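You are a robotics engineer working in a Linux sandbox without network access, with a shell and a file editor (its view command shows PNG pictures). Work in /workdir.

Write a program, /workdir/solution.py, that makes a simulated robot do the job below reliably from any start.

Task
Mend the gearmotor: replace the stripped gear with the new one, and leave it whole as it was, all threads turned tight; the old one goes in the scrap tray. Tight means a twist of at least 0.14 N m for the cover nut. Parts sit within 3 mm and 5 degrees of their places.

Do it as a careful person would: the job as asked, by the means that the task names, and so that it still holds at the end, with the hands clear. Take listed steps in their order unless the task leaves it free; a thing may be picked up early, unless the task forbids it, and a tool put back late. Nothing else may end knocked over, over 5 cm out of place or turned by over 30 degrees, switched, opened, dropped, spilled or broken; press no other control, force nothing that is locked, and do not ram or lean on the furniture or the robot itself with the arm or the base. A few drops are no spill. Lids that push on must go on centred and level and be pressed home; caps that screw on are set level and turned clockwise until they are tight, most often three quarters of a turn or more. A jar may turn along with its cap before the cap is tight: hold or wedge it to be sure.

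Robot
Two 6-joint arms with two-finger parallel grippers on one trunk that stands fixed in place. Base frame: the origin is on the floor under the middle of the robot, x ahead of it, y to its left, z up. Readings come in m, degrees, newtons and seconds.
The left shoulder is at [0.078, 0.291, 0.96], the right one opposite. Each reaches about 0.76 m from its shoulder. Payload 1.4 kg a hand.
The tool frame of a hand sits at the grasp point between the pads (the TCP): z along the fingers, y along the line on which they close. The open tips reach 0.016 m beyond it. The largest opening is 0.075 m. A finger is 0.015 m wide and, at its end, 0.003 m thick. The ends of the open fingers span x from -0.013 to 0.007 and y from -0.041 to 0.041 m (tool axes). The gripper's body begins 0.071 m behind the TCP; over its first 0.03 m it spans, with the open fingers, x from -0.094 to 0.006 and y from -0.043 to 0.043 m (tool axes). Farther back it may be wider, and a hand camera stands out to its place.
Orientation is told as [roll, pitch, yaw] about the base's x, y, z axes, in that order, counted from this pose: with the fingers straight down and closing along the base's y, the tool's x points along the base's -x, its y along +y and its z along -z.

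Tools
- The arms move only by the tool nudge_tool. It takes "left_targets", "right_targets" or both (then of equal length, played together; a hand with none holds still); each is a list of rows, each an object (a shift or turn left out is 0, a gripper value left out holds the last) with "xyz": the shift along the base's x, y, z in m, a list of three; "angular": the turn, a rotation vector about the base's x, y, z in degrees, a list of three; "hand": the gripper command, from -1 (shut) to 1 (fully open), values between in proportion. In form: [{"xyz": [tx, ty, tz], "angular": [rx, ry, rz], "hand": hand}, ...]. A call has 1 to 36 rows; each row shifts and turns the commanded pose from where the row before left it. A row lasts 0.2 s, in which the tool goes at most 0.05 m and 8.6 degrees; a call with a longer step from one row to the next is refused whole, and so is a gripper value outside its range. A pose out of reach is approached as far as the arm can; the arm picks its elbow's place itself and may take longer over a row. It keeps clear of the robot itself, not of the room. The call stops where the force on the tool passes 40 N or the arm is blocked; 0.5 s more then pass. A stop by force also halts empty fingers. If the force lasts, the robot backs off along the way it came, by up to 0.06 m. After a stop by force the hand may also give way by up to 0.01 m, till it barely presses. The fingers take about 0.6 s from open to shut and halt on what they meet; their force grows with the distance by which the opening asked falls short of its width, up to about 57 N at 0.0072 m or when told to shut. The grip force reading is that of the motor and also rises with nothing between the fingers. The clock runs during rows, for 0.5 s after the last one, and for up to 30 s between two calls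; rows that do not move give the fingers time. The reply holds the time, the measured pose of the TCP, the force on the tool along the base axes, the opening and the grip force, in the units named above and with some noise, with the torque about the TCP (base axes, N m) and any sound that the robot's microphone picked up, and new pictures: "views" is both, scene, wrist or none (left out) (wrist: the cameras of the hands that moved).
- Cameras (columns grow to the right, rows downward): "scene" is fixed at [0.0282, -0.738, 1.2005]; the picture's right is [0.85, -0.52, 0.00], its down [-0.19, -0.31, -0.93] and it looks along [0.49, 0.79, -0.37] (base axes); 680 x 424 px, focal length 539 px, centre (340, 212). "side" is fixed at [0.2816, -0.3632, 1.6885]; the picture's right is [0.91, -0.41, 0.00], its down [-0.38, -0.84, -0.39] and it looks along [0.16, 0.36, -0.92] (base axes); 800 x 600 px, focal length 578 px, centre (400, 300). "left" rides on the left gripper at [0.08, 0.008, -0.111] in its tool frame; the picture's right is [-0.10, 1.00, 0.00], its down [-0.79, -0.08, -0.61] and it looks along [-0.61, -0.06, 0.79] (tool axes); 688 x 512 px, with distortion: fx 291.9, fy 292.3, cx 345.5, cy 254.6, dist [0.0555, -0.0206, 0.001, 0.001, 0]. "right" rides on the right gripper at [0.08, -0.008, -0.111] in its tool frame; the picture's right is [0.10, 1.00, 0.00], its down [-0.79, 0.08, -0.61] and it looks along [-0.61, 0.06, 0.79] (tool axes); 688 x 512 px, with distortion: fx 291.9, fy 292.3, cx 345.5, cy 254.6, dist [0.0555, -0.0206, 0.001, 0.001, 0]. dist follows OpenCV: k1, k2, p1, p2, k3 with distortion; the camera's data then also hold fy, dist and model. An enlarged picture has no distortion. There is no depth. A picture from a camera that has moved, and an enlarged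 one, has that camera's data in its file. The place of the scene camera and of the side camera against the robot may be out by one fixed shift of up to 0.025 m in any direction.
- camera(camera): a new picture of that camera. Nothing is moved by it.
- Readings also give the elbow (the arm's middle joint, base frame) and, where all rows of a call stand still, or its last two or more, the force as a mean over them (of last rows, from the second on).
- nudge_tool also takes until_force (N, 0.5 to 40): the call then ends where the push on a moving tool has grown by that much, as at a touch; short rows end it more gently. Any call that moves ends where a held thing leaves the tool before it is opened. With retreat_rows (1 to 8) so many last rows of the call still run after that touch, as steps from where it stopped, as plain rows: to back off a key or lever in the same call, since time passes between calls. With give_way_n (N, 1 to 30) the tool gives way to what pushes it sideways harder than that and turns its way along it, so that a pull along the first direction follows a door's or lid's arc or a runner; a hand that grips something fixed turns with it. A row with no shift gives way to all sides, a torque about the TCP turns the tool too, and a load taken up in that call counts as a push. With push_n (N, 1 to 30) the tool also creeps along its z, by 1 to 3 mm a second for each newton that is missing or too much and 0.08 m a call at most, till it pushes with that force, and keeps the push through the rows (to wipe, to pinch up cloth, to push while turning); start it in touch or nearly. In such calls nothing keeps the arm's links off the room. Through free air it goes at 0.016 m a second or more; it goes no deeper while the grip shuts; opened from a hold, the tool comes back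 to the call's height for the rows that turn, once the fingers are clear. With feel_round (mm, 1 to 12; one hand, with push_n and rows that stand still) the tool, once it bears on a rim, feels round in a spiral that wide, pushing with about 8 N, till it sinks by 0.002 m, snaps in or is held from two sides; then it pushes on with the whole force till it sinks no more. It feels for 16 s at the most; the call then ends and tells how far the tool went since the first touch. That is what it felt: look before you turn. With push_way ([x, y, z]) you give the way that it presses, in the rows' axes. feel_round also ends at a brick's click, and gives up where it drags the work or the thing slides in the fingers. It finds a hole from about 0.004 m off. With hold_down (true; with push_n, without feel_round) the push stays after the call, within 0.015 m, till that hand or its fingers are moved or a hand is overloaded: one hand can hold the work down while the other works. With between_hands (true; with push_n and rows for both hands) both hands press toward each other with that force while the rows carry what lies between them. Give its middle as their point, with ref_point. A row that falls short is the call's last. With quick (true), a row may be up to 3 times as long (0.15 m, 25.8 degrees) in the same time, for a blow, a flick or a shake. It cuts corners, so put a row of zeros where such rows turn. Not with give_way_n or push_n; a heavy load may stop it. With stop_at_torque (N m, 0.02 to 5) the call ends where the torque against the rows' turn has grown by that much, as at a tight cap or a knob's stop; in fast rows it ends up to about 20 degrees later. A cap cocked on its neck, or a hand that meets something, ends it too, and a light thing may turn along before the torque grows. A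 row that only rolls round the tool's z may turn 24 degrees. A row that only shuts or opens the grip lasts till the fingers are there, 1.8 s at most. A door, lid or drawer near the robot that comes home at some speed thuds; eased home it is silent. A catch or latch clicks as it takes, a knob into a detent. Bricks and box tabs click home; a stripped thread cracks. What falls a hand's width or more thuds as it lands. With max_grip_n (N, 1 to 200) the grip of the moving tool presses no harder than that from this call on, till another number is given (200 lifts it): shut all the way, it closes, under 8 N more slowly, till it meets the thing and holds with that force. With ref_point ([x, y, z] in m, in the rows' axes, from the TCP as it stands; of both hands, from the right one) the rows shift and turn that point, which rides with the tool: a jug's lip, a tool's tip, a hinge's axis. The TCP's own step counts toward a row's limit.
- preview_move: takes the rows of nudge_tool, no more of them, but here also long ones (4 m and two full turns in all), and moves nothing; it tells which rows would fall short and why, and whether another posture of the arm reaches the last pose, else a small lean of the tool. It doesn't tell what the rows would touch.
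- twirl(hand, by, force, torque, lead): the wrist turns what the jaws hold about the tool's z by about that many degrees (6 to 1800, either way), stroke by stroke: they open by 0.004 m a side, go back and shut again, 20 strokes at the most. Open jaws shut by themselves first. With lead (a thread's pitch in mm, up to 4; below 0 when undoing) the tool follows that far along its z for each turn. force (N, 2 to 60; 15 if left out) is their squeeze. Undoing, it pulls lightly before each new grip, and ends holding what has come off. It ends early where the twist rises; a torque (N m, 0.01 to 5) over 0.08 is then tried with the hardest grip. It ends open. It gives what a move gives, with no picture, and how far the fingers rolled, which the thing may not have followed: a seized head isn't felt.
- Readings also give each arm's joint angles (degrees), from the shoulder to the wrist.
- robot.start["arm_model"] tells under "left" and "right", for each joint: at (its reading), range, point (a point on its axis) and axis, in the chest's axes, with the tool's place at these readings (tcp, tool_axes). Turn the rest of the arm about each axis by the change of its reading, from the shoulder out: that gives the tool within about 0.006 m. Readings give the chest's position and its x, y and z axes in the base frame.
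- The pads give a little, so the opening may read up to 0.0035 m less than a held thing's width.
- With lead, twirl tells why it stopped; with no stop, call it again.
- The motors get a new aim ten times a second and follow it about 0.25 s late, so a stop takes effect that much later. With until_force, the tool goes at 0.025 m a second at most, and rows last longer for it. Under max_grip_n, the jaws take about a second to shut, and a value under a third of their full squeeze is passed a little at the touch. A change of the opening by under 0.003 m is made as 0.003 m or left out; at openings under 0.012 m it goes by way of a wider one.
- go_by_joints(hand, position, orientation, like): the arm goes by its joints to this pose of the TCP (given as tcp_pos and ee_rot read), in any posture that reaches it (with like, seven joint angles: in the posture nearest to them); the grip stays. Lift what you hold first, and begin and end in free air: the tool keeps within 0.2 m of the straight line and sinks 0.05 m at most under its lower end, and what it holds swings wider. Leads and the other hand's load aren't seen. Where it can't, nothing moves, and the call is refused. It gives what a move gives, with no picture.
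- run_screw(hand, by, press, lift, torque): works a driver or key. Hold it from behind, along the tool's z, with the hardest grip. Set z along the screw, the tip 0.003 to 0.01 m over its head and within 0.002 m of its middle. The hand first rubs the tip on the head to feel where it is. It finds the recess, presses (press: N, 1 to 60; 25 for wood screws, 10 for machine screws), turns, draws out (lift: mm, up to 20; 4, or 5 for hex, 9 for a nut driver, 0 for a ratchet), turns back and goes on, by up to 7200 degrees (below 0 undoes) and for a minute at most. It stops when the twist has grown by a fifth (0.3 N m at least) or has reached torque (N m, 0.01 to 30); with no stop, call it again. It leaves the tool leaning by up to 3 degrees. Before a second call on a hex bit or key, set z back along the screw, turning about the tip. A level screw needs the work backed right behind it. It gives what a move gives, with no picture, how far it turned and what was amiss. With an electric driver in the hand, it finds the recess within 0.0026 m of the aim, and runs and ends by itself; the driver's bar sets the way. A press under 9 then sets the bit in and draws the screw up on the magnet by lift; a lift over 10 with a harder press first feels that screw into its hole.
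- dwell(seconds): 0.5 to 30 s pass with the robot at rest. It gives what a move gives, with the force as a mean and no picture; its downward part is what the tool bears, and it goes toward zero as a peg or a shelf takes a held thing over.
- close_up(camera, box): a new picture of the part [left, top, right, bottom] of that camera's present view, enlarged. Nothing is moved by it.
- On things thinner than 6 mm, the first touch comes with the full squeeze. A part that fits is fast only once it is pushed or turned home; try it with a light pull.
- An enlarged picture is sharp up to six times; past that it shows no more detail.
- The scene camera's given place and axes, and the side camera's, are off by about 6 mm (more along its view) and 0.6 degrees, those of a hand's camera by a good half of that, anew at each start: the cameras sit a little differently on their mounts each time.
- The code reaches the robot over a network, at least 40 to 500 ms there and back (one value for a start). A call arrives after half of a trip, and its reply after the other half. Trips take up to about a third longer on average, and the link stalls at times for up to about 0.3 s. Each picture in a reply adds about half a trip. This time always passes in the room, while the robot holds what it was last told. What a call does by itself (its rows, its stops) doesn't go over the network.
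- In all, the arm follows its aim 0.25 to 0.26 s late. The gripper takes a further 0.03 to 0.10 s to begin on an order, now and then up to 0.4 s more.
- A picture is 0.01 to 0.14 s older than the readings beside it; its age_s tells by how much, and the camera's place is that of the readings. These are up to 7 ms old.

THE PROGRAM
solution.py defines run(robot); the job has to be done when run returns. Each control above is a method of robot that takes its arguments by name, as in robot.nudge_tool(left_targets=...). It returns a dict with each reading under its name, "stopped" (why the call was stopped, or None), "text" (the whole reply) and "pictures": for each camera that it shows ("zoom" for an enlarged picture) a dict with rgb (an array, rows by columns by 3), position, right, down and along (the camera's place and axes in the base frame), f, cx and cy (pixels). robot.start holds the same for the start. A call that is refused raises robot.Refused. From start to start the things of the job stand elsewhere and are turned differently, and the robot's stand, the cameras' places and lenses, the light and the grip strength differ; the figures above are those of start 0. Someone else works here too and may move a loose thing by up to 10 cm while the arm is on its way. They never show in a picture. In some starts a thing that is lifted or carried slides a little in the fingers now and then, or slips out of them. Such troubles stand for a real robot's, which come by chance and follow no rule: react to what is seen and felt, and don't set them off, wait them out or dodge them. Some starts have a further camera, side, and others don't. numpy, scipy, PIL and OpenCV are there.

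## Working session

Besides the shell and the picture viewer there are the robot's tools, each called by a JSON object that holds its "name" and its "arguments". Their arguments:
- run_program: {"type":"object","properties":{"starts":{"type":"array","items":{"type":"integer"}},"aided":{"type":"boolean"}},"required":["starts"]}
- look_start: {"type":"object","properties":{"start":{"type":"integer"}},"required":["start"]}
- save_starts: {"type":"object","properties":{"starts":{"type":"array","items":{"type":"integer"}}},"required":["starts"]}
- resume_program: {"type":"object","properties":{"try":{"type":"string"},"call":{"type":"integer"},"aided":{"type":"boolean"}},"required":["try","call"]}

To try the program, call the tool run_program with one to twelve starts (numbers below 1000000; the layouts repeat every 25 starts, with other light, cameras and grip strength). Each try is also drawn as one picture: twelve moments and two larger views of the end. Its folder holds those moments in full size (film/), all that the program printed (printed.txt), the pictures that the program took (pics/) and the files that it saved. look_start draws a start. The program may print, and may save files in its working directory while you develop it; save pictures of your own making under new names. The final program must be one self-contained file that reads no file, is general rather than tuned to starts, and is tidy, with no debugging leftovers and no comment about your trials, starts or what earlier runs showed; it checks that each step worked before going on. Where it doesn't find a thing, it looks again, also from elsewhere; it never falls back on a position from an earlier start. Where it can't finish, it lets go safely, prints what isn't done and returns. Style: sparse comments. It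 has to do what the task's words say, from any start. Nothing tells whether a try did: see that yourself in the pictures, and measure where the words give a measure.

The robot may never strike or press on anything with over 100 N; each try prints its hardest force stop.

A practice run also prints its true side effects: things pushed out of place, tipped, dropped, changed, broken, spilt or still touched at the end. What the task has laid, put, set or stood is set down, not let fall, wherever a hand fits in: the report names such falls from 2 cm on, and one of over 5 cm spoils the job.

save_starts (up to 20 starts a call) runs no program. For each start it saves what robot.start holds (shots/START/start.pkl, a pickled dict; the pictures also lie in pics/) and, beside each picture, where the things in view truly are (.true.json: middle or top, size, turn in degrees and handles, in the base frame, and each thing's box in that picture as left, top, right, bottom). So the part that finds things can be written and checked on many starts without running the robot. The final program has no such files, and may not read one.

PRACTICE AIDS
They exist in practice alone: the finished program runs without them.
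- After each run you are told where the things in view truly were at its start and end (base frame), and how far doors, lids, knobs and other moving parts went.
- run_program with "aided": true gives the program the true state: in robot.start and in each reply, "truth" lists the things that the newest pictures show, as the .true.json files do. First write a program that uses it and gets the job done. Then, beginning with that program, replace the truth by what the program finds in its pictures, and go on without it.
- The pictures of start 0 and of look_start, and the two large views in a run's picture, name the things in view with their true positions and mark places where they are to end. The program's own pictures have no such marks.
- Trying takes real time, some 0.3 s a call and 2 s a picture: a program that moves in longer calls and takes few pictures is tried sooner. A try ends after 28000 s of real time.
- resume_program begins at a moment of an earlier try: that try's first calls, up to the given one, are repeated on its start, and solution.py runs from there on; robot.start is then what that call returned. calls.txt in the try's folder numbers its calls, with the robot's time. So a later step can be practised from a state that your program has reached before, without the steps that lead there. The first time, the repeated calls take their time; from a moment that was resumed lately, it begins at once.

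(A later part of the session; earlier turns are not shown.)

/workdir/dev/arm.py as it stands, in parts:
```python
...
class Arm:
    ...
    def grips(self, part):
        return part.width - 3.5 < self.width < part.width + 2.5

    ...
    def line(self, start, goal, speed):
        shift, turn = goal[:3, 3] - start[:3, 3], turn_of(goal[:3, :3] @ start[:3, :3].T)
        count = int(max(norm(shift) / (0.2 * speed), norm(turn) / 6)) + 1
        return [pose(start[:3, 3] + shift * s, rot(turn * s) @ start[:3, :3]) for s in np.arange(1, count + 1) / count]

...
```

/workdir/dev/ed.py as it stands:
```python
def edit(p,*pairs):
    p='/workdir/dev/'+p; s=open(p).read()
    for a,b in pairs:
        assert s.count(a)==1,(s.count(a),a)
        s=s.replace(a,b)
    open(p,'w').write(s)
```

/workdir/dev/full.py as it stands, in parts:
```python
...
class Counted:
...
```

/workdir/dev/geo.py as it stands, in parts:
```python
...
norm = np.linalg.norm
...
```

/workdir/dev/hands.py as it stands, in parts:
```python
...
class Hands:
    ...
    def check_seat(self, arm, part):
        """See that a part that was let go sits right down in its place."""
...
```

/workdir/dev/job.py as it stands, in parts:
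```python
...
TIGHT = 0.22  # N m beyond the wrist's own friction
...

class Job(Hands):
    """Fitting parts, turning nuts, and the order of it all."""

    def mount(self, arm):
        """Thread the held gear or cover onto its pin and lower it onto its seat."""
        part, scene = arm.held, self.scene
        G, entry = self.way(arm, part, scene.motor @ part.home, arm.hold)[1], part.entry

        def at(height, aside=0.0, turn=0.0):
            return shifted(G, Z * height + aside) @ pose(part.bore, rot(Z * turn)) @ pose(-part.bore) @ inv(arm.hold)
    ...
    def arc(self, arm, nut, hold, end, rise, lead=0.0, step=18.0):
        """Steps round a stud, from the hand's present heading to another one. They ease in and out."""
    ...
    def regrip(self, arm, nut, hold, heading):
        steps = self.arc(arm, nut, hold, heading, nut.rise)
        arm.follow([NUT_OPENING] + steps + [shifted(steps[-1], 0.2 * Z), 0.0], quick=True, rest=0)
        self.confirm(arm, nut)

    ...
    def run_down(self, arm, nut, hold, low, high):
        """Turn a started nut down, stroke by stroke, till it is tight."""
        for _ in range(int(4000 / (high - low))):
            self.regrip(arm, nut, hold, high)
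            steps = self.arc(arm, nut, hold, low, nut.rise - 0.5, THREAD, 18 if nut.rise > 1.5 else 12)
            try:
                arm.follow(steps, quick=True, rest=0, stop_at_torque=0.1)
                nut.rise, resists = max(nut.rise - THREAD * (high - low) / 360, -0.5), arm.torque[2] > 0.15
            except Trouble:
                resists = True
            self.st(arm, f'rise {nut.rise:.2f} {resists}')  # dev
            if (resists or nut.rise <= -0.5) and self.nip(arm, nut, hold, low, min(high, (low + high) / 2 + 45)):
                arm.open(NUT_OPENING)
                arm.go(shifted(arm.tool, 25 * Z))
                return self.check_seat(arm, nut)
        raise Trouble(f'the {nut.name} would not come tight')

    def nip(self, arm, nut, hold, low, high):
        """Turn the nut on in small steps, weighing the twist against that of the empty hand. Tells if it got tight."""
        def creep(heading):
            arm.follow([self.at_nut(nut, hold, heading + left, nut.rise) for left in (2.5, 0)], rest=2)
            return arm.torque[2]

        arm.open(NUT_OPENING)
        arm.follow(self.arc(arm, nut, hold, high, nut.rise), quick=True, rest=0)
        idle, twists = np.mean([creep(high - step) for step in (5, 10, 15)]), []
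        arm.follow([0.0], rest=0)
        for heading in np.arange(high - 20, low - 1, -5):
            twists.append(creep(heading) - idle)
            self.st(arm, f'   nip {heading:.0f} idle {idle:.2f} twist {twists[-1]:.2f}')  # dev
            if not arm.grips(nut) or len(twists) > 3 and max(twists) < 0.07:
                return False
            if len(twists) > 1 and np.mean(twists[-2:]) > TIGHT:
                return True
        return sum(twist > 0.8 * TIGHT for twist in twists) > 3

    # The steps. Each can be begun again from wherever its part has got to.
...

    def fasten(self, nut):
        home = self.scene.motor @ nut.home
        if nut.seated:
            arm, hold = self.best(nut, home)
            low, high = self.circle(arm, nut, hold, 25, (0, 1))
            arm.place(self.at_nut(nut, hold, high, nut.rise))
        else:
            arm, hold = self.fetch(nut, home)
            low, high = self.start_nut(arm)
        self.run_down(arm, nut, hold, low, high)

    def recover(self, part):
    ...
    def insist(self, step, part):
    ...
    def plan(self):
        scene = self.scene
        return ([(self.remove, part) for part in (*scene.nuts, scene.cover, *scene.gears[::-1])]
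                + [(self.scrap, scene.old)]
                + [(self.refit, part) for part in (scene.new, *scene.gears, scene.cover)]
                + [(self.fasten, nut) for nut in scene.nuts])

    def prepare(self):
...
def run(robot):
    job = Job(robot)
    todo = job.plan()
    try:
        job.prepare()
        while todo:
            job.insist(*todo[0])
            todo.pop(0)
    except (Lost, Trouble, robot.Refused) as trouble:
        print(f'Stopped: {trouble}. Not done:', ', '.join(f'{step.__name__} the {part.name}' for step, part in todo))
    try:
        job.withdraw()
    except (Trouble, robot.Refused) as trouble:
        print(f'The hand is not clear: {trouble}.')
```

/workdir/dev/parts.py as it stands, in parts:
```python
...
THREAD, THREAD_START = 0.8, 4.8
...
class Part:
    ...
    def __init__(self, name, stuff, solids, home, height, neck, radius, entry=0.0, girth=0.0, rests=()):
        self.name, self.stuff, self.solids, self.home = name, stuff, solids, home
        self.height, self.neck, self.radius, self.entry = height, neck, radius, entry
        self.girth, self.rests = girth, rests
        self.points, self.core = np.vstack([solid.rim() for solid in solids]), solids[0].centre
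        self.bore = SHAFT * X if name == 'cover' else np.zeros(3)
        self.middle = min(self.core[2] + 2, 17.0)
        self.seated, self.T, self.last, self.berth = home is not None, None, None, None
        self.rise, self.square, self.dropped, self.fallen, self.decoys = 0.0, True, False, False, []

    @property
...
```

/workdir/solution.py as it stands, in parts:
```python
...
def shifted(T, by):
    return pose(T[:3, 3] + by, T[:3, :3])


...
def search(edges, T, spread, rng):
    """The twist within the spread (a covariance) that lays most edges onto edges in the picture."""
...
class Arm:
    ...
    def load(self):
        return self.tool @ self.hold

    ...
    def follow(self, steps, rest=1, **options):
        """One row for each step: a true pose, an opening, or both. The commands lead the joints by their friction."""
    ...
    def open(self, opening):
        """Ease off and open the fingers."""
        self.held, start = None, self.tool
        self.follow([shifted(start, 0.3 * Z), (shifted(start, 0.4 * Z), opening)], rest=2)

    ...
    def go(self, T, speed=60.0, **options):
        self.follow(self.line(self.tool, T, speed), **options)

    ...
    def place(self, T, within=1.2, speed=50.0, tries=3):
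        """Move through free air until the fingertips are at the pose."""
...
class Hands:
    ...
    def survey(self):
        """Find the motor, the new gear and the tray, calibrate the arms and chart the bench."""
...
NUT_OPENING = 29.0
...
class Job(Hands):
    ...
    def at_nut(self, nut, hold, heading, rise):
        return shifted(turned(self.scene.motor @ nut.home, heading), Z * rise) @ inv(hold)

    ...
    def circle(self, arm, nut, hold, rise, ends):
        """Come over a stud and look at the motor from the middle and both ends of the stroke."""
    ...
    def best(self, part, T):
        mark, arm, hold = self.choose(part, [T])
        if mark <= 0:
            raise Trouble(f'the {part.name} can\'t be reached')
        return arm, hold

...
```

```bash
cd /workdir; ls runs/040_start227; ls runs/040_start227/film; tail -25 runs/040_start227/calls.txt | cut -c1-260; cat runs/040_start227/printed.txt
```

```text
calls.txt
film
film.png
pics
printed.txt
solution.py
00_0s.png
01_39s.png
02_94s.png
03_143s.png
04_209s.png
05_295s.png
06_365s.png
07_511s.png
08_702s.png
09_869s.png
10_1019s.png
11_1175s.png
589 1120.4 s nudge_tool
590 1125.0 s nudge_tool
591 1131.1 s nudge_tool
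592 1135.6 s nudge_tool
593 1142.7 s nudge_tool
594 1147.0 s nudge_tool
595 1148.5 s nudge_tool
596 1150.0 s nudge_tool
597 1151.5 s nudge_tool
598 1153.0 s nudge_tool
599 1154.5 s nudge_tool
600 1156.1 s nudge_tool
601 1157.2 s nudge_tool
602 1158.7 s nudge_tool
603 1160.2 s nudge_tool
604 1161.8 s nudge_tool
605 1163.3 s nudge_tool
606 1164.8 s nudge_tool
607 1166.3 s nudge_tool
608 1167.8 s nudge_tool
609 1168.7 s nudge_tool
610 1169.0 s camera
611 1169.3 s close_up
612 1171.1 s nudge_tool
613 1174.6 s nudge_tool
Trouble: the new gear lies otherwise than it seemed.
Trouble: stopped in row 7 (left hand): the held thing left the tool; the commanded pose is now the measured one.
Trouble: stopped in row 8 (left hand): the held thing left the tool; the commanded pose is now the measured one.
```

View /workdir/runs/040_start227/film.png

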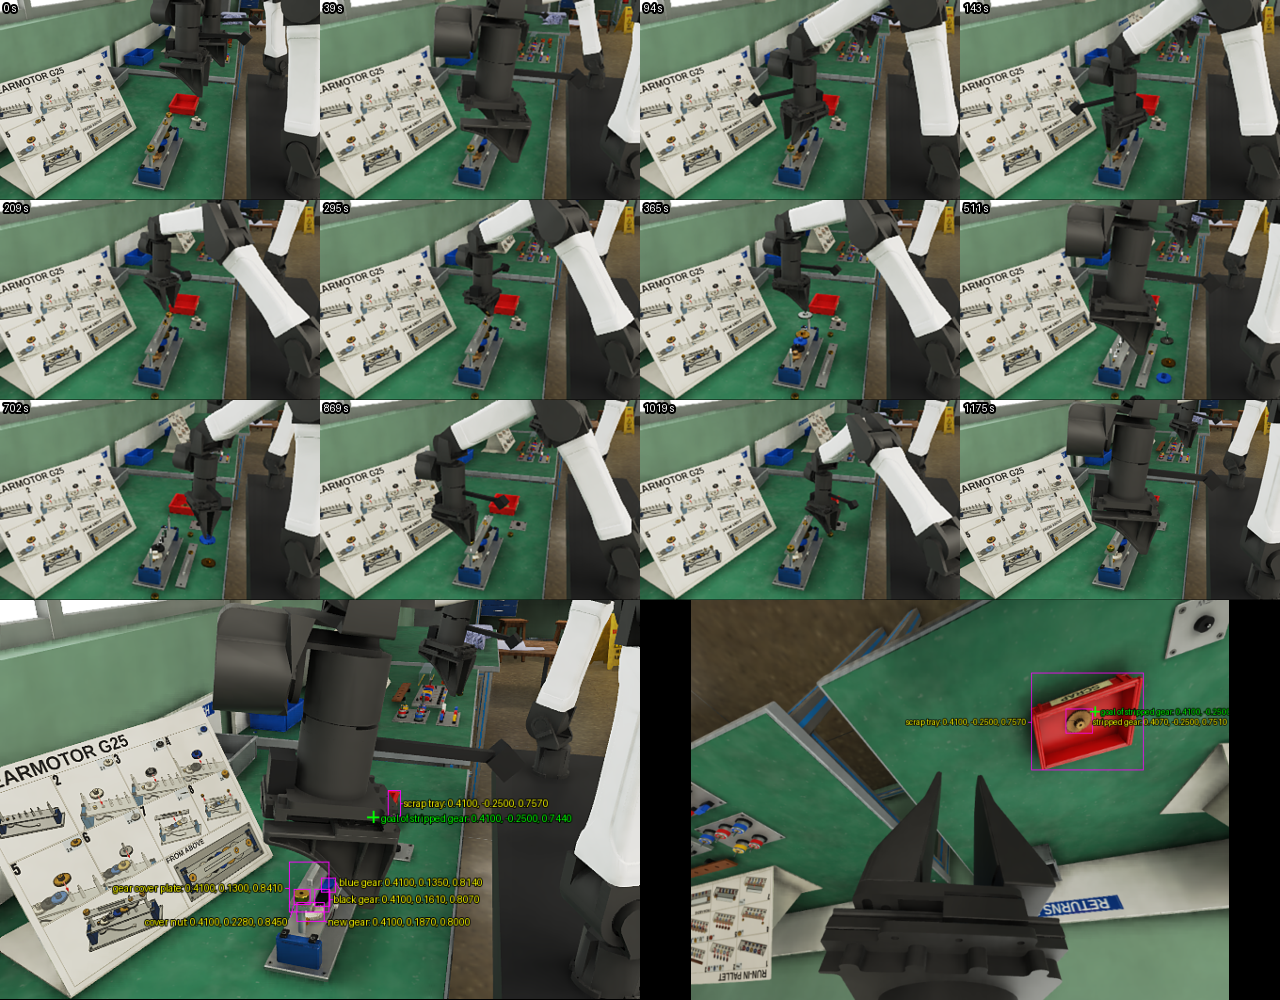

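```bash
cd /workdir/dev; cat full.py use.sh exp21.py; ls ../shots | tr '\n' ' '; for r in 216 218 219 220 222 223 224 227 230 231 234 238; do echo -n "$r: "; tail -1 ../runs/040_start$r/calls.txt; done
```

```text
"""Runs the job with logs, and saves the state after each step so that a try can be resumed."""
import job
from job import *
import pickle,traceback,time,os,json
np.set_printoptions(suppress=True,linewidth=220,precision=2,legacy='1.25')
class Counted:
    def __init__(s,robot,n=0): s.robot,s.n,s.start,s.Refused=robot,n,robot.start,robot.Refused
    def __getattr__(s,k):
        f=getattr(s.robot,k)
        def g(**a): s.n+=1; return f(**a)
        return g
def dump(h,name):
    keep=[(a.robot,a.reply) for a in h.arms]; r=h.robot; h.robot=None; w=[a.whole.image for a in h.arms]; cells=h.scene.cells; h.scene.cells=None
    for a in h.arms: a.robot=a.reply=a.whole.image=None
    pickle.dump(h,open(name,'wb'))
    for a,(x,y),im in zip(h.arms,keep,w): a.robot,a.reply,a.whole.image=x,y,im
    h.robot=r; h.scene.cells=cells
def restore(robot,path):
    o=pickle.load(open('/workdir/runs/'+path,'rb')); h=Job.__new__(Job); h.robot=robot; sc=h.scene=Scene(); h.arms=[]; h.busy=None
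    for k in('motor','mat','low','terrain'): setattr(sc,k,getattr(o.scene,k))
    P={p.name:p for p in sc.parts}
    for p in o.scene.parts:
        for k in('seated','T','last','berth','rise','square','decoys','dropped','fallen'): setattr(P[p.name],k,getattr(p,k,False))
    for b in o.arms:
        a=Arm.__new__(Arm); a.__dict__.update(b.__dict__); a.robot=robot; a.note(robot.start); a.held=b.held and P[b.held.name]; h.arms.append(a)
        if b is o.busy: h.busy=a
    return h
def dump_shots():
    pickle.dump(dict(log=LOG),open('log.pkl','wb'))
def run(robot,state=None,first=0,last=99):
    robot=Counted(robot); t0=time.time()
    h=Job(robot) if state is None else restore(robot,state); todo=h.plan()
    try:
        if state is None: h.prepare()
        for k in range(first,min(last+1,len(todo))):
            dump(h,f'state{k}.pkl'); print(f'STEP {k} call {robot.n} real {time.time()-t0:.0f}',flush=True)
            h.insist(*todo[k])
        print('DONE')
    except Exception: traceback.print_exc(file=__import__('sys').stdout)
    try: h.withdraw()
    except Exception: traceback.print_exc(file=__import__('sys').stdout)
    dump_shots()
    print('\n'*3+'.'*1500)
#!/bin/bash
d=/workdir/dev/snap/$(date +%d%H%M%S); mkdir -p $d; cd /workdir/dev
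cp geo.py kin.py parts.py arm.py scene.py hands.py job.py full.py keep.py $1.py $d/ 2>/dev/null
cat > /workdir/solution.py <<EOF
import sys
sys.path.insert(0,'$d')
from $1 import run
EOF
import full
from full import *
import re
def run(robot):
    s=int(re.search(r'start(\d+)',os.getcwd()).group(1))
    robot=Counted(robot)
    h=restore(robot,{211:'037_start211',118:'036_start118'}[s]+'/state13.pkl'); sc=h.scene; part=sc.cover
    try:
        arm=h.fetch(part,sc.motor@part.home)[0]
        G,entry=h.way(arm,part,sc.motor@part.home,arm.hold)[1],part.entry
        def at(height,aside=0.0,turn=0.0): return shifted(G,Z*height+aside)@pose(part.bore,rot(Z*turn))@pose(-part.bore)@inv(arm.hold)
        def height(): return (apply(arm.load,part.bore)-G[:3,3])[2]
        def see(tag):
            keep=arm.error.copy(),arm.doubt.copy(),arm.fixed_at,arm.hold.copy()
            h.check_hold(arm); L=inv(G)@arm.load
            print('SEE',tag,'far',apply(L,-98*X),'bore',apply(L,part.bore),'near',apply(L,98*X),'turn',turn_of(L[:3,:3]))
            arm.error,arm.doubt,arm.fixed_at,arm.hold=keep
        h.travel(arm,at(entry+65),exact=False); sc.fix(arm,[arm.look()])
        studs=STUD_TOP-POST_TOP
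        for bias,du in ((0,0),(0.4,0),(-0.4,0),(0.8,0),(-0.8,0),(0,1),(0.5,-2),(-0.5,-1)):
            h.travel(arm,at(entry+11,0,bias)); h.check_hold(arm)
            steps=arm.glide(at(entry-0.5,0,bias),4.5); U=G[:3,0]*du
            arm.follow(arm.line(arm.tool,steps[0],50)+steps[1:]+[at(entry-d,0,bias) for d in (3,5,7)])
            h.st(arm,f'BIAS {bias} {du} pushed {height()-entry:.1f}')
            if height()<entry-4.5:
                arm.follow(arm.line(arm.tool,at(studs-4,U,bias),20)+[at(studs-7,U,bias)])
                h.st(arm,f'first {height():.1f}')
                if height()>studs-3.5:
                    for by in (1.5,-2.5,3):
                        time=np.linspace(-1,1,61)
                        rows=[at(studs-3,G[:3,0]*(by*t+du),bias+by*np.sin(4*np.pi*t)) for t in time]
                        for k in range(0,60,15):
                            arm.follow(rows[k:k+15],rest=0); h.st(arm,f'   by {by} {time[k+15]:.1f}: {height():.1f}')
                        arm.follow([at(studs-7,0,bias)])
                        h.st(arm,f'sweep {by} {height():.1f}')
                        if height()<studs-3.5: break
            arm.go(shifted(arm.tool,Z*(entry+6-height())),25)
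        print('DONE')
    except Exception: traceback.print_exc(file=__import__('sys').stdout)
    print('\n'*3+'.'*1500)
0 1 10 11 12 13 14 15 16 17 18 19 2 20 21 22 23 24 3 4 5 6 7 8 9 216: 587 1200.6 s nudge_tool
218: 625 1115.0 s nudge_tool
219: 616 1128.8 s nudge_tool
220: 576 1113.3 s nudge_tool
222: 603 1206.0 s nudge_tool
223: 639 1209.5 s nudge_tool
224: 583 1142.0 s nudge_tool
227: 613 1174.6 s nudge_tool
230: 560 1080.1 s nudge_tool
231: 569 1020.1 s nudge_tool
234: 567 1007.4 s nudge_tool
238: 566 1069.7 s nudge_tool
```

```bash
cd /workdir/dev; cat > exp30.py <<'EOF'
import full
from full import *
import re
class Check(Job):
    def spy(self,*a,**k): return 0.0,None
    def find(self,part): pass
    def shot(self,*a): pass
def run(robot):
    s=int(re.search(r'start(\d+)',os.getcwd()).group(1))
    start=dict(robot.start)
    if 'arm_model' not in start: start['arm_model']=pickle.load(open(f'/workdir/shots/{s%25}/start.pkl','rb'))['arm_model']
    start['pictures']={k:robot.camera(camera=k)['pictures'][k] for k in('left','right')}
    robot=Counted(robot); robot.start=start
    try:
        h=Check(robot); sc=h.scene; sc.old.seated=False; sc.new.seated=True
        h.survey()
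        for nut in sc.nuts:
            arm,hold=h.best(nut,sc.motor@nut.home)
            low,high=h.circle(arm,nut,hold,25,(1,0))
            low=max(low,(low+high)/2-45)
            arm.place(h.at_nut(nut,hold,low,0))
            def creep(heading):
                arm.follow([h.at_nut(nut,hold,heading-left,0) for left in (1,0)],rest=2); return arm.torque[2]
            idle=[creep(low+k) for k in range(2,18,2)]
            print('RES',nut.name,'idle',np.round(idle,2))
            arm.follow([0.0],rest=0)
            tw=np.array([creep(low+k) for k in range(18,60,2)])-np.mean(idle[2:])
            print('RES',nut.name,'undo twist',np.round(tw,2),'peak',round(np.abs(tw).max(),2),'width',round(arm.width,1))
            arm.open(NUT_OPENING); arm.go(shifted(arm.tool,25*Z))
        print('DONE')
    except Exception: traceback.print_exc(file=__import__('sys').stdout)
    print('\n'*3+'.'*1500)
EOF
cmp ../solution.py old/solution_v10.py && bash use.sh exp30; cat ../solution.py
```

```text
import sys
sys.path.insert(0,'/workdir/dev/snap/29010048')
from exp30 import run
```

{"name": "resume_program", "arguments": {"try": "040_start227", "call": 613}}

```text
start 227: the program ran to its end; ended at 1371 s after 141 calls; force stops 0; side effects: none; picture: runs/041_start227/film.png
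truly, at the start (base frame, m): new gear middle [0.344, -0.148, 0.75], turned -134.0 degrees; black gear middle [0.41, 0.161, 0.807], turned -90.0 degrees; blue gear middle [0.41, 0.135, 0.814], turned -90.0 degrees; gold gear middle [0.41, 0.108, 0.821], turned -90.0 degrees; output gear middle [0.41, 0.079, 0.839], turned -90.0 degrees; gear cover plate middle [0.41, 0.13, 0.841], turned -90.0 degrees; cover nut middle [0.41, 0.228, 0.845], turned -90.0 degrees; cover nut middle [0.41, 0.032, 0.845], turned -90.0 degrees; stripped gear middle [0.41, 0.187, 0.8], turned -90.0 degrees; scrap tray top [0.41, -0.25, 0.744], turned -90.0 degrees; scrap tray middle [0.41, -0.25, 0.757], turned -90.0 degrees; leaflet middle [0.7, 0.147, 0.873], turned -107.0 degrees
truly, at the end (base frame, m): new gear middle [0.41, 0.187, 0.8], turned -83.0 degrees; black gear middle [0.41, 0.161, 0.807], turned -86.0 degrees; blue gear middle [0.41, 0.135, 0.814], turned -97.0 degrees; gold gear middle [0.41, 0.108, 0.821], turned -83.0 degrees; output gear middle [0.41, 0.079, 0.839], turned -90.0 degrees; gear cover plate middle [0.41, 0.13, 0.841], turned -90.0 degrees; cover nut middle [0.41, 0.228, 0.846], turned 16.0 degrees; cover nut middle [0.41, 0.032, 0.845], turned -44.0 degrees; stripped gear middle [0.407, -0.25, 0.751], turned -24.0 degrees; scrap tray top [0.41, -0.25, 0.744], turned -90.0 degrees; leaflet middle [0.7, 0.147, 0.873], turned -107.0 degrees; scrap tray middle [0.41, -0.25, 0.757], turned -90.0 degrees
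 109.]
   stroke left 0 -127 108
RES first nut idle [-0.02 -0.02 -0.03 -0.03  0.   -0.04 -0.04  0.03]
RES first nut undo twist [-0.03 -0.06 -0.06 -0.08 -0.05 -0.06 -0.05 -0.04 -0.03 -0.04 -0.   -0.01 -0.02 -0.03 -0.04  0.03  0.01 -0.   -0.    0.02 -0.  ] peak 0.08 width 18.4
   choose second nut l0:1.90 l10:1.65 l20:1.45 l30:1.15 l40:0.90 r0:0.15 r10:1.70 r20:1.35 r30:1.05 r40:0.80
   fix left True  0.93 maha 1.8 dtool [ 0.76  1.51 -1.18] [ 0.31 -0.04  0.12] [-38.  51.  54.  74.  89.  -1.]
   fix left True  0.88 maha 0.2 dtool [ 0.38 -0.17 -0.43] [-0.04 -0.03 -0.01] [ -32.   36.   80.   63.   89. -110.]
   fix left True  0.87 maha 0.8 dtool [ 0.7   0.24 -0.61] [ 0.06 -0.1  -0.13] [-43.  34.  81.  63.  89. 109.]
   stroke left 0 -152 78
RES second nut idle [-0.01  0.01  0.   -0.05  0.01 -0.04 -0.04  0.02]
RES second nut undo twist [-0.12 -0.14 -0.09 -0.1  -0.09 -0.   -0.07 -0.07 -0.05 -0.11 -0.17 -0.15 -0.14 -0.14 -0.09 -0.12 -0.07 -0.05 -0.05 -0.05 -0.07] peak 0.17 width 18.4
DONE



.........................................................................................................................................................................................................................................................................................................................................................................................................................................................................................................................................................................................................................................................................................................................................................................................................................................................................................................................................................................................................................................................................................................................................................................................................................................................................................................................................................................................................................................................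...................................................................................................
```

{"name": "resume_program", "arguments": {"try": "040_start216", "call": 587}}

```text
start 216: the program ran to its end; ended at 1419 s after 141 calls; force stops 0; side effects: none; picture: runs/042_start216/film.png
truly, at the start (base frame, m): new gear middle [0.472, -0.338, 0.751], turned 100.0 degrees; black gear middle [0.51, -0.211, 0.807], turned -135.0 degrees; blue gear middle [0.491, -0.23, 0.814], turned -135.0 degrees; gold gear middle [0.472, -0.249, 0.821], turned -135.0 degrees; output gear middle [0.452, -0.269, 0.839], turned -135.0 degrees; gear cover plate middle [0.488, -0.233, 0.841], turned -135.0 degrees; cover nut middle [0.557, -0.164, 0.845], turned -135.0 degrees; cover nut middle [0.419, -0.302, 0.845], turned -135.0 degrees; stripped gear middle [0.528, -0.193, 0.8], turned -135.0 degrees; scrap tray top [0.219, -0.502, 0.744], turned -135.0 degrees; scrap tray middle [0.219, -0.502, 0.757], turned -135.0 degrees; leaflet middle [0.649, -0.478, 0.873], turned -149.0 degrees
truly, at the end (base frame, m): new gear middle [0.528, -0.193, 0.8], turned 178.0 degrees; black gear middle [0.51, -0.211, 0.807], turned 151.0 degrees; blue gear middle [0.491, -0.23, 0.814], turned -139.0 degrees; gold gear middle [0.472, -0.249, 0.821], turned -141.0 degrees; output gear middle [0.452, -0.269, 0.839], turned -135.0 degrees; gear cover plate middle [0.488, -0.233, 0.841], turned -135.0 degrees; cover nut middle [0.557, -0.164, 0.846], turned 0.0 degrees; cover nut middle [0.419, -0.302, 0.845], turned -35.0 degrees; stripped gear middle [0.222, -0.503, 0.751], turned 108.0 degrees; leaflet middle [0.649, -0.478, 0.873], turned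 -149.0 degrees; scrap tray middle [0.219, -0.502, 0.757], turned -135.0 degrees
79  0.45 -1.51] [1.63 0.62 0.06] [18. 58. 39. 77. 72. 83.]
   stroke right 20 -65 95
RES first nut idle [-0.01 -0.04 -0.05  0.   -0.01  0.   -0.03 -0.02]
RES first nut undo twist [-0.07 -0.09 -0.08 -0.09 -0.04 -0.02 -0.   -0.03 -0.04  0.01 -0.06  0.02  0.02  0.01 -0.05 -0.04 -0.03 -0.01 -0.02 -0.03 -0.03] peak 0.09 width 18.9
   choose second nut r0:1.95 r10:1.70 r20:1.40 r30:1.15 r40:0.85
   fix right True  0.82 maha 1.1 dtool [0.77 1.05 0.54] [ 0.15 -0.02  0.04] [-1. 28. 92. 56. 91. -2.]
   fix right True  0.89 maha 1.5 dtool [ 0.69  0.39 -0.22] [-0.24  0.12  0.19] [   5.   16.  108.   53.   92. -113.]
   fix right True  0.79 maha 3.0 dtool [0.31 0.89 2.22] [ 0.11 -0.33  0.2 ] [ -7.  16. 108.  53.  90. 110.]
   stroke right 0 -116 119
RES second nut idle [-0.03 -0.03 -0.01  0.   -0.03 -0.04 -0.02 -0.02]
RES second nut undo twist [-0.14 -0.2  -0.17 -0.13 -0.14 -0.13 -0.09 -0.14 -0.13 -0.05 -0.04 -0.12 -0.14 -0.15 -0.1  -0.12 -0.07 -0.1  -0.05  0.    0.  ] peak 0.2 width 18.4
DONE



........................................................................................................................................................................................................................................................................................................................................................................................................................................................................................................................................................................................................................................................................................................................................................................................................................................................................................................................................................................................................................................................................................................................................................................................................................................................................................................................................................................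....................................................................................................................................................................................
```

{"name": "resume_program", "arguments": {"try": "040_start231", "call": 569}}

```text
start 231: the program ran to its end; ended at 1207 s after 142 calls; force stops 0; side effects: none; picture: runs/043_start231/film.png
truly, at the start (base frame, m): new gear middle [0.582, 0.218, 0.747], turned -110.0 degrees; black gear middle [0.51, 0.261, 0.807], turned -90.0 degrees; blue gear middle [0.51, 0.235, 0.814], turned -90.0 degrees; gold gear middle [0.51, 0.208, 0.821], turned -90.0 degrees; output gear middle [0.51, 0.179, 0.839], turned -90.0 degrees; gear cover plate middle [0.51, 0.23, 0.841], turned -90.0 degrees; cover nut middle [0.51, 0.328, 0.845], turned -90.0 degrees; cover nut middle [0.51, 0.132, 0.845], turned -90.0 degrees; stripped gear middle [0.51, 0.287, 0.8], turned -90.0 degrees; scrap tray top [0.51, -0.15, 0.744], turned -90.0 degrees; scrap tray middle [0.51, -0.15, 0.757], turned -90.0 degrees
truly, at the end (base frame, m): new gear middle [0.51, 0.287, 0.8], turned -155.0 degrees; black gear middle [0.51, 0.261, 0.807], turned -56.0 degrees; blue gear middle [0.51, 0.235, 0.814], turned -86.0 degrees; gold gear middle [0.51, 0.207, 0.821], turned -85.0 degrees; output gear middle [0.51, 0.179, 0.839], turned -89.0 degrees; gear cover plate middle [0.51, 0.23, 0.841], turned -90.0 degrees; cover nut middle [0.51, 0.328, 0.846], turned -111.0 degrees; cover nut middle [0.51, 0.132, 0.845], turned -49.0 degrees; stripped gear middle [0.51, -0.158, 0.751], turned -44.0 degrees; scrap tray top [0.51, -0.15, 0.744], turned -90.0 degrees; leaflet middle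 [0.749, 0.213, 0.873], turned -86.0 degrees; scrap tray middle [0.51, -0.15, 0.757], turned -90.0 degrees
[ 0.31 -0.51  0.13] [  2.  44.  65.  76.  81. 113.]
   stroke left 10 -111 114
RES first nut idle [-0.01 -0.01 -0.01  0.01  0.    0.01  0.01 -0.03]
RES first nut undo twist [-0.08 -0.1  -0.1  -0.06 -0.07 -0.09 -0.08 -0.06 -0.07 -0.04 -0.03 -0.05 -0.02 -0.01 -0.01 -0.04 -0.02  0.03  0.02  0.02  0.  ] peak 0.1 width 18.7
   choose second nut l0:-0.10 l10:1.35 l20:1.10 l30:0.90 l40:0.70
   fix left True  0.81 maha 2.2 dtool [-0.33  2.51 -0.51] [0.38 0.21 0.11] [-20.  51.  52.  67.  91.  -5.]
   fix left True  0.83 maha 1.6 dtool [ 1.17 -1.66  0.24] [-0.21 -0.36 -0.26] [ -20.   53.   49.   82.  100. -110.]
   fix left True  0.84 maha 3.6 dtool [ 1.71  2.1  -1.13] [ 0.34 -0.24  0.1 ] [-21.  54.  47.  81.  80.  93.]
   stroke left 10 -115 85
RES second nut idle [-0.01 -0.01 -0.01  0.01 -0.02 -0.02 -0.02 -0.04]
RES second nut undo twist [-0.11 -0.21 -0.16 -0.16 -0.15 -0.13 -0.12 -0.13 -0.1  -0.04 -0.06 -0.06 -0.14 -0.14 -0.12 -0.09 -0.06 -0.09 -0.09 -0.04 -0.05] peak 0.21 width 18.5
DONE



..............................................................................................................................................................................................................................................................................................................................................................................................................................................................................................................................................................................................................................................................................................................................................................................................................................................................................................................................................................................................................................................................................................................................................................................................................................................................................................................................................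..............................................................................................................................................................................................................
```

```bash
cd /workdir; cp dev/old/solution_v10.py solution.py; for d in $(ls -d runs/04[1-3]*); do echo $d; grep -h "RES\|Error\|DONE" $d/printed.txt; done
```

```text
runs/041_start227
RES first nut idle [-0.02 -0.02 -0.03 -0.03  0.   -0.04 -0.04  0.03]
RES first nut undo twist [-0.03 -0.06 -0.06 -0.08 -0.05 -0.06 -0.05 -0.04 -0.03 -0.04 -0.   -0.01 -0.02 -0.03 -0.04  0.03  0.01 -0.   -0.    0.02 -0.  ] peak 0.08 width 18.4
RES second nut idle [-0.01  0.01  0.   -0.05  0.01 -0.04 -0.04  0.02]
RES second nut undo twist [-0.12 -0.14 -0.09 -0.1  -0.09 -0.   -0.07 -0.07 -0.05 -0.11 -0.17 -0.15 -0.14 -0.14 -0.09 -0.12 -0.07 -0.05 -0.05 -0.05 -0.07] peak 0.17 width 18.4
DONE
runs/042_start216
RES first nut idle [-0.01 -0.04 -0.05  0.   -0.01  0.   -0.03 -0.02]
RES first nut undo twist [-0.07 -0.09 -0.08 -0.09 -0.04 -0.02 -0.   -0.03 -0.04  0.01 -0.06  0.02  0.02  0.01 -0.05 -0.04 -0.03 -0.01 -0.02 -0.03 -0.03] peak 0.09 width 18.9
RES second nut idle [-0.03 -0.03 -0.01  0.   -0.03 -0.04 -0.02 -0.02]
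RES second nut undo twist [-0.14 -0.2  -0.17 -0.13 -0.14 -0.13 -0.09 -0.14 -0.13 -0.05 -0.04 -0.12 -0.14 -0.15 -0.1  -0.12 -0.07 -0.1  -0.05  0.    0.  ] peak 0.2 width 18.4
DONE
runs/043_start231
RES first nut idle [-0.01 -0.01 -0.01  0.01  0.    0.01  0.01 -0.03]
RES first nut undo twist [-0.08 -0.1  -0.1  -0.06 -0.07 -0.09 -0.08 -0.06 -0.07 -0.04 -0.03 -0.05 -0.02 -0.01 -0.01 -0.04 -0.02  0.03  0.02  0.02  0.  ] peak 0.1 width 18.7
RES second nut idle [-0.01 -0.01 -0.01  0.01 -0.02 -0.02 -0.02 -0.04]
RES second nut undo twist [-0.11 -0.21 -0.16 -0.16 -0.15 -0.13 -0.12 -0.13 -0.1  -0.04 -0.06 -0.06 -0.14 -0.14 -0.12 -0.09 -0.06 -0.09 -0.09 -0.04 -0.05] peak 0.21 width 18.5
DONE
```

```bash
cd /workdir; for d in runs/037_start167 runs/037_start201 runs/037_start207 runs/037_start212; do echo $d; grep "nip\|== fasten" $d/printed.txt | awk '/fasten/{printf "\n%s %s: ",$3,$4} /nip/{printf "%s:%s ",$5,$9}'; echo; done; python - <<'EOF'
import json,glob
f=sorted(glob.glob('/workdir/shots/0/**/*.true.json',recursive=True))
print(f); print(open(f[0]).read()[:1500])
EOF
```

```text
runs/037_start167

first nut: idle:[-97.37 idle:[-97.02 idle:[-97.36 idle:[-97.88 
second nut: idle:[ idle:[ idle:[ idle:[ idle:[ idle:[ idle:[ 
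runs/037_start201

first nut: idle:[-97.04 idle:[-96.79 idle:[-96.67 idle:[-96.61 idle:[-96.36 idle:[-96.21 idle:[-96.05 
second nut: idle:[ idle:[ idle:[ idle:[ idle:[ 
runs/037_start207

first nut: idle:[-96.62 idle:[-96.33 idle:[-96.34 idle:[-96.25 
second nut: idle:[ idle:[ idle:[ idle:[ 
runs/037_start212

first nut: idle:[-96.69 idle:[-96.49 idle:[-96.58 idle:[-96.1 
second nut: idle:[100.37 idle:[100.58 
['/workdir/shots/0/pics/000_left.true.json', '/workdir/shots/0/pics/000_right.true.json', '/workdir/shots/0/pics/000_scene.true.json', '/workdir/shots/0/pics/000_side.true.json']
{"time_s": 0.0, "things": [{"name": "new gear", "centre": [0.375, -0.094, 0.747], "size": [0.036, 0.036, 0.015], "yaw": 123.0, "tilt": 0, "foot_top_z": [0.74, 0.755], "box": [154, 195, 186, 221]}, {"name": "black gear", "centre": [0.51, 0.111, 0.807], "size": [0.038, 0.038, 0.015], "yaw": -90.0, "tilt": 0, "foot_top_z": [0.8, 0.815], "box": [317, 278, 343, 297]}, {"name": "blue gear", "centre": [0.51, 0.085, 0.814], "size": [0.04, 0.04, 0.015], "yaw": -90.0, "tilt": 0, "foot_top_z": [0.807, 0.822], "box": [299, 283, 326, 300]}, {"name": "gold gear", "centre": [0.51, 0.058, 0.821], "size": [0.041, 0.041, 0.015], "yaw": -90.0, "tilt": 0, "foot_top_z": [0.814, 0.829], "box": [280, 289, 307, 302]}, {"name": "output gear", "centre": [0.51, 0.029, 0.839], "size": [0.043, 0.043, 0.036], "yaw": -90.0, "tilt": 0, "foot_top_z": [0.821, 0.857], "box": [280, 296, 287, 303]}, {"name": "gear cover plate", "centre": [0.51, 0.08, 0.841], "size": [0.216, 0.028, 0.016], "yaw": -90.0, "tilt": 0, "foot_top_z": [0.833, 0.849], "box": [279, 291, 384, 321]}, {"name": "cover nut", "centre": [0.51, 0.178, 0.845], "size": [0.02, 0.02, 0.013], "yaw": -90.0, "tilt": 0, "foot_top_z": [0.839, 0.852], "box": [370, 299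, 386, 314]}, {"name": "cover nut", "centre": [0.51, -0.018, 0.845], "size": [0.02, 0.02, 0.013], "yaw": -90.0, "tilt": 0, "foot_top_z": [0.839, 0.852]}, {"name": "stripped gear", "centre": [0.51, 0.137, 0.8], "size": [0.036, 0.036, 0.015], "yaw": -90.0, "tilt": 0, "foot_top_z": [0.793, 0.808]
```

```bash
cd /workdir; cat > dev/nips.py <<'EOF'
import sys,re,glob
for d in sys.argv[1:]:
    print(d); line=''
    for l in open(d+'/printed.txt'):
        if l.startswith('== fasten'): line+='\n  '+l.split()[2]+':'
        m=re.search(r'nip (\S+) idle (\S+) twist (\S+)',l)
        if m: line+=' '+m[3]
        m=re.search(r' rise (\S+) (True|False)',l)
        if m and (m[2]=='True' or float(m[1])<0.9): line+=f' [{m[1]}{m[2][0]}]'
    print(line[1:])
EOF
python dev/nips.py runs/037_start*
```

```text
runs/037_start167
  first: [0.70F] [0.27F] [0.27T] 0.09 0.16 0.20 0.27
  second: [0.42F] [0.42T] 0.07 0.09 0.10 0.22 0.16 0.26 0.26
runs/037_start200
  first: [0.69F] [0.20F] [0.20T] 0.16 0.18 0.28
  second: [0.73F] [0.41F] [0.09F] [0.09T] 0.10 0.16 0.18 0.21 0.25
runs/037_start201
  first: [0.51F] [0.51T] 0.12 0.20 0.22 0.22 0.13 0.17 0.29
  second: [0.69F] [0.20F] [0.20T] 0.10 0.12 0.18 0.24 0.27
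runs/037_start203
  first: [0.69F] [0.20F] [0.20T] 0.15 0.21 0.21 0.28
  second: [0.86F] [0.57F] [0.28F] [-0.01F] [-0.01T] 0.10 0.13 0.14 0.18 0.26 0.30
runs/037_start204
  first: [0.51F] [0.51T] 0.06 0.10 0.11 0.16 0.21 0.26
  second: [0.60F] [0.10F] [0.10T] 0.07 0.08 0.12 0.16 0.16 0.21 0.26
runs/037_start207
  first: [0.51F] [0.51T] 0.15 0.12 0.19 0.27
  second: [0.60F] [0.10F] [0.10T] 0.14 0.15 0.23 0.29
runs/037_start208
  first: [0.42F] [0.42T] 0.11 0.21 0.30
  second: [0.69F] [0.20F] [0.20T] 0.06 0.18 0.12 0.13 0.23 0.24
runs/037_start210
  first: [0.51F] [0.00F] [0.00T] 0.12 0.13 0.19 0.17 0.21 0.28
  second: [0.51F] [0.00F] [0.00T] 0.17 0.22 0.27
runs/037_start211
  first: [0.69F] [0.20F] [0.20T] 0.21 0.26
  second: [0.69F] [0.33F] [0.33T] 0.12 0.18 0.18 0.18 0.30
runs/037_start212
  first: [0.51F] [0.51T] 0.11 0.15 0.22 0.26
  second: [0.69F] [0.20F] [0.20T] 0.21 0.29
runs/037_start214
  first: [0.60F] [0.10F] [0.10T] 0.08 0.15 0.19 0.19 0.28
  second: [0.73F] [0.41F] [0.09F] [0.09T] 0.09 0.08 0.07 0.12 0.18 0.19 0.22 0.27
runs/037_start215
  first: [0.60F] [0.10F] [0.10T] 0.15 0.18 0.24 0.32
  second: [0.86F] [0.57F] [0.28F] [0.28T] 0.04 0.11 0.13 0.15 0.23 0.21
```

```bash
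cd /workdir/dev; cat > exp31.py <<'EOF'
import full
from full import *
import re
class Check(Job):
    def spy(self,*a,**k): return 0.0,None
    def find(self,part): pass
    def shot(self,*a): pass
def begin(robot):
    s=int(re.search(r'start(\d+)',os.getcwd()).group(1))
    start=dict(robot.start)
    if 'arm_model' not in start: start['arm_model']=pickle.load(open(f'/workdir/shots/{s%25}/start.pkl','rb'))['arm_model']
    start['pictures']={k:robot.camera(camera=k)['pictures'][k] for k in('left','right')}
    robot=Counted(robot); robot.start=start
    h=Check(robot); sc=h.scene; sc.old.seated=False; sc.new.seated=True
    h.survey(); return h
def true_nut(h,arm,nut):
    r=h.robot.camera(camera=arm.side); t=r.get('truth') or []
    t=t['things'] if isinstance(t,dict) else t
    at=(h.scene.motor@nut.home)[:2,3]/1000
    n=[x for x in t if x['name']=='cover nut' and norm(np.array(x['centre'][:2])-at)<0.07]
    return n[0]['yaw'] if n else None
def turn(h,nut,sign,total,limit=9):
    sc=h.scene
    arm,hold=h.best(nut,sc.motor@nut.home)
    low,high=h.circle(arm,nut,hold,25,(1,0))
    a=max(low,(low+high)/2-45) if sign>0 else min(high,(low+high)/2+45)
    arm.place(h.at_nut(nut,hold,a,0))
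    def creep(heading):
        arm.follow([h.at_nut(nut,hold,heading-sign*left,0) for left in (2.5,0)],rest=2); return arm.torque[2]
    idle=np.mean([creep(a+sign*k) for k in (5,10,15)])
    out=[f'start {true_nut(h,arm,nut)}']; arm.follow([0.0],rest=0); tw=[]
    for k in range(20,20+total,5):
        tw.append(creep(a+sign*k)-idle); out.append(f'{tw[-1]:.2f}@{true_nut(h,arm,nut)}')
        if len(tw)>1 and np.mean(tw[-2:])>limit: break
    arm.open(NUT_OPENING); arm.go(shifted(arm.tool,25*Z))
    print('RES',nut.name,'undo' if sign>0 else 'tighten',f'idle {idle:.2f}',*out,'end',true_nut(h,arm,nut),flush=True)
def run(robot):
    try:
        h=begin(robot); a,b=h.scene.nuts
        turn(h,a,-1,70,0.22); turn(h,b,-1,70,0.22); turn(h,a,-1,70,0.22)
        turn(h,b,1,60); turn(h,a,1,60)
        print('DONE')
    except Exception: traceback.print_exc(file=__import__('sys').stdout)
    print('\n'*3+'.'*1500)
EOF
bash use.sh exp31
```

```text
(no output)
```

{"name": "resume_program", "arguments": {"try": "040_start231", "call": 569, "aided": true}}

```text
start 231: the program ran to its end; ended at 1266 s after 210 calls; force stops 0; side effects: none; picture: runs/044_start231/film.png
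truly, at the start (base frame, m): new gear middle [0.582, 0.218, 0.747], turned -110.0 degrees; black gear middle [0.51, 0.261, 0.807], turned -90.0 degrees; blue gear middle [0.51, 0.235, 0.814], turned -90.0 degrees; gold gear middle [0.51, 0.208, 0.821], turned -90.0 degrees; output gear middle [0.51, 0.179, 0.839], turned -90.0 degrees; gear cover plate middle [0.51, 0.23, 0.841], turned -90.0 degrees; cover nut middle [0.51, 0.328, 0.845], turned -90.0 degrees; cover nut middle [0.51, 0.132, 0.845], turned -90.0 degrees; stripped gear middle [0.51, 0.287, 0.8], turned -90.0 degrees; scrap tray top [0.51, -0.15, 0.744], turned -90.0 degrees; scrap tray middle [0.51, -0.15, 0.757], turned -90.0 degrees
truly, at the end (base frame, m): new gear middle [0.51, 0.287, 0.8], turned -155.0 degrees; black gear middle [0.51, 0.261, 0.807], turned -56.0 degrees; blue gear middle [0.51, 0.235, 0.814], turned -86.0 degrees; gold gear middle [0.51, 0.207, 0.821], turned -85.0 degrees; output gear middle [0.51, 0.179, 0.839], turned -89.0 degrees; gear cover plate middle [0.51, 0.23, 0.841], turned -90.0 degrees; cover nut middle [0.51, 0.328, 0.846], turned -108.0 degrees; cover nut middle [0.51, 0.132, 0.846], turned -35.0 degrees; stripped gear middle [0.51, -0.158, 0.751], turned -44.0 degrees; scrap tray top [0.51, -0.15, 0.744], turned -90.0 degrees; leaflet middle [0.749, 0.213, 0.873], turned -86.0 degrees; scrap tray middle [0.51, -0.15, 0.757], turned -90.0 degrees
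.   52.   50.   81.  101. -109.]
   fix left True  0.81 maha 1.5 dtool [1.17 1.18 0.12] [ 0.17 -0.25  0.07] [-22.  53.  48.  81.  81.  99.]
   stroke left 10 -121 89
RES second nut undo idle -0.03 start -95.0 -0.14@-92.0 -0.23@-87.0 -0.17@-82.0 -0.11@-76.0 -0.08@-71.0 -0.06@-66.0 -0.03@-61.0 -0.05@-56.0 -0.01@-51.0 -0.03@-45.0 -0.01@-40.0 -0.01@-35.0 end -35.0
   choose first nut l0:0.45 l10:1.65 l20:1.40 l30:1.10 l40:0.85
   fix left True  0.84 maha 2.8 dtool [-1.08 -1.09 -1.25] [ 0.06  0.37 -0.05] [ 3. 42. 69. 60. 90. -0.]
   fix left True  0.86 maha 1.9 dtool [ 0.28 -0.82 -0.3 ] [-0.11 -0.09 -0.09] [   4.   43.   65.   75.  101. -109.]
   fix left True  0.81 maha 1.7 dtool [0.22 1.25 0.9 ] [ 0.19 -0.18  0.1 ] [  2.  44.  64.  76.  81. 109.]
   stroke left 10 -106 114
RES first nut undo idle -0.00 start -168.0 -0.21@-165.0 -0.18@-160.0 -0.14@-155.0 -0.09@-149.0 -0.10@-144.0 -0.15@-140.0 -0.07@-134.0 -0.05@-129.0 -0.02@-124.0 -0.07@-118.0 -0.03@-113.0 -0.04@-108.0 end -108.0
DONE



.........................................................................................................................................................................................................................................................................................................................................................................................................................................................................................................................................................................................................................................................................................................................................................................................................................................................................................................................................................................................................................................................................................................................................................................................................................................................................................................................................................................................................................................................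...................................................................................................
```

```bash
cd /workdir; cp dev/old/solution_v10.py solution.py; for d in $(ls -d runs/044*); do echo $d; grep -h "RES\|Error\|DONE" $d/printed.txt; done
```

```text
runs/044_start231
RES first nut tighten idle 0.02 start -152.0 0.12@-156.0 0.20@-160.0 0.25@-165.0 end -165.0
RES second nut tighten idle 0.02 start -88.0 0.26@-91.0 0.27@-95.0 end -95.0
RES first nut tighten idle -0.02 start -165.0 0.22@-165.0 0.29@-168.0 end -168.0
RES second nut undo idle -0.03 start -95.0 -0.14@-92.0 -0.23@-87.0 -0.17@-82.0 -0.11@-76.0 -0.08@-71.0 -0.06@-66.0 -0.03@-61.0 -0.05@-56.0 -0.01@-51.0 -0.03@-45.0 -0.01@-40.0 -0.01@-35.0 end -35.0
RES first nut undo idle -0.00 start -168.0 -0.21@-165.0 -0.18@-160.0 -0.14@-155.0 -0.09@-149.0 -0.10@-144.0 -0.15@-140.0 -0.07@-134.0 -0.05@-129.0 -0.02@-124.0 -0.07@-118.0 -0.03@-113.0 -0.04@-108.0 end -108.0
DONE
```

```bash
cd /workdir/dev; cat > /tmp/e.py <<'EOF'
import sys; sys.path.insert(0,'/workdir/dev')
from ed import edit
edit('job.py',
('''        """Turn a started nut down, stroke by stroke, till it is tight."""
        for _ in range(int(4000 / (high - low))):
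            self.regrip(arm, nut, hold, high)
''','''        """Turn a started nut down, stroke by stroke, till it is tight. Tells if it was so at once."""
        resists = nut.rise <= 0
        for stroke in range(int(4000 / (high - low))):
            if resists or nut.rise <= -0.5:
                twists = self.nip(arm, nut, hold, low, min(high, (low + high) / 2 + 45))
                if tight(twists) or sum(twist > 0.8 * TIGHT for twist in twists) > 3:
                    arm.open(NUT_OPENING)
                    arm.go(shifted(arm.tool, 25 * Z))
                    self.check_seat(arm, nut)
                    return stroke == 0 and np.mean(twists[:2]) > 0.9 * TIGHT
            self.regrip(arm, nut, hold, high)
'''),
('''            if (resists or nut.rise <= -0.5) and self.nip(arm, nut, hold, low, min(high, (low + high) / 2 + 45)):
                arm.open(NUT_OPENING)
                arm.go(shifted(arm.tool, 25 * Z))
                return self.check_seat(arm, nut)
''',''),
('''        """Turn the nut on in small steps, weighing the twist against that of the empty hand. Tells if it got tight."""
''','''        """Turn the nut on in small steps, till it is tight or proves loose. Returns the twist at each step,
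        beyond that of the empty hand."""
'''),
('''            if not arm.grips(nut) or len(twists) > 3 and max(twists) < 0.07:
                return False
            if len(twists) > 1 and np.mean(twists[-2:]) > TIGHT:
                return True
        return sum(twist > 0.8 * TIGHT for twist in twists) > 3
''','''            if not arm.grips(nut):
                return []
            if tight(twists) or len(twists) > 3 and max(twists) < 0.07:
                break
        return twists
'''),
('''class Job(Hands):
''','''def tight(twists):
    return len(twists) > 1 and np.mean(twists[-2:]) > TIGHT


class Job(Hands):
'''),
('''    def fasten(self, nut):
        home = self.scene.motor @ nut.home
''','''    def fasten(self, nut):
        """Turning one nut down can slacken the other, which then has to be tried again."""
        if nut.tight:
            return
        home = self.scene.motor @ nut.home
'''),
('''        self.run_down(arm, nut, hold, low, high)
''','''        if not self.run_down(arm, nut, hold, low, high):
            for other in self.scene.nuts:
                other.tight = False
        nut.tight = True
'''),
('''for nut in scene.nuts])
''','''for nut in 3 * scene.nuts])
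'''),
('''        print(f'Stopped: {trouble}. Not done:', ', '.join(f'{step.__name__} the {part.name}' for step, part in todo))
''','''        undone = dict.fromkeys(f'{step.__name__} the {part.name}' for step, part in todo)
        print(f'Stopped: {trouble}. Not done:', ', '.join(undone))
'''))
edit('parts.py',
('''        self.rise, self.square, self.dropped, self.fallen, self.decoys = 0.0, True, False, False, []
''','''        self.rise, self.decoys = 0.0, []
        self.square, self.dropped, self.fallen, self.tight = True, False, False, False
'''))
EOF
python /tmp/e.py; cat > exp32.py <<'EOF'
from exp31 import *
def run(robot):
    try:
        h=begin(robot); sc=h.scene; a,b=sc.nuts
        for nut in 3*sc.nuts: h.insist(h.fasten,nut)
        print('RES after second pass',a.tight,b.tight)
        for _ in range(10): h.robot.dwell(seconds=30)
        print('RES waited 300 s')
        turn(h,a,-1,70,0.22)
        arm,hold=h.best(b,sc.motor@b.home)
        low,high=h.circle(arm,b,hold,25,(1,0)); arm.place(h.at_nut(b,hold,low,0))
        for _ in range(2):
            h.regrip(arm,b,hold,low); arm.follow(h.arc(arm,b,hold,high,b.rise,THREAD),quick=True,rest=0); b.rise+=THREAD*(high-low)/360
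        arm.open(NUT_OPENING); arm.go(shifted(arm.tool,25*Z)); b.tight=False
        print('RES second undone')
        turn(h,a,-1,70,0.22)
        h.insist(h.fasten,b)
        print('RES second done again')
        turn(h,a,-1,70,0.22)
        turn(h,b,-1,110,0.9)
        print('DONE')
    except Exception: traceback.print_exc(file=__import__('sys').stdout)
    print('\n'*3+'.'*1500)
EOF
sed -i 's/cp geo.py kin.py parts.py arm.py scene.py hands.py job.py full.py keep.py/cp geo.py kin.py parts.py arm.py scene.py hands.py job.py full.py keep.py exp31.py/' use.sh; bash use.sh exp32
```

```text
(no output)
```

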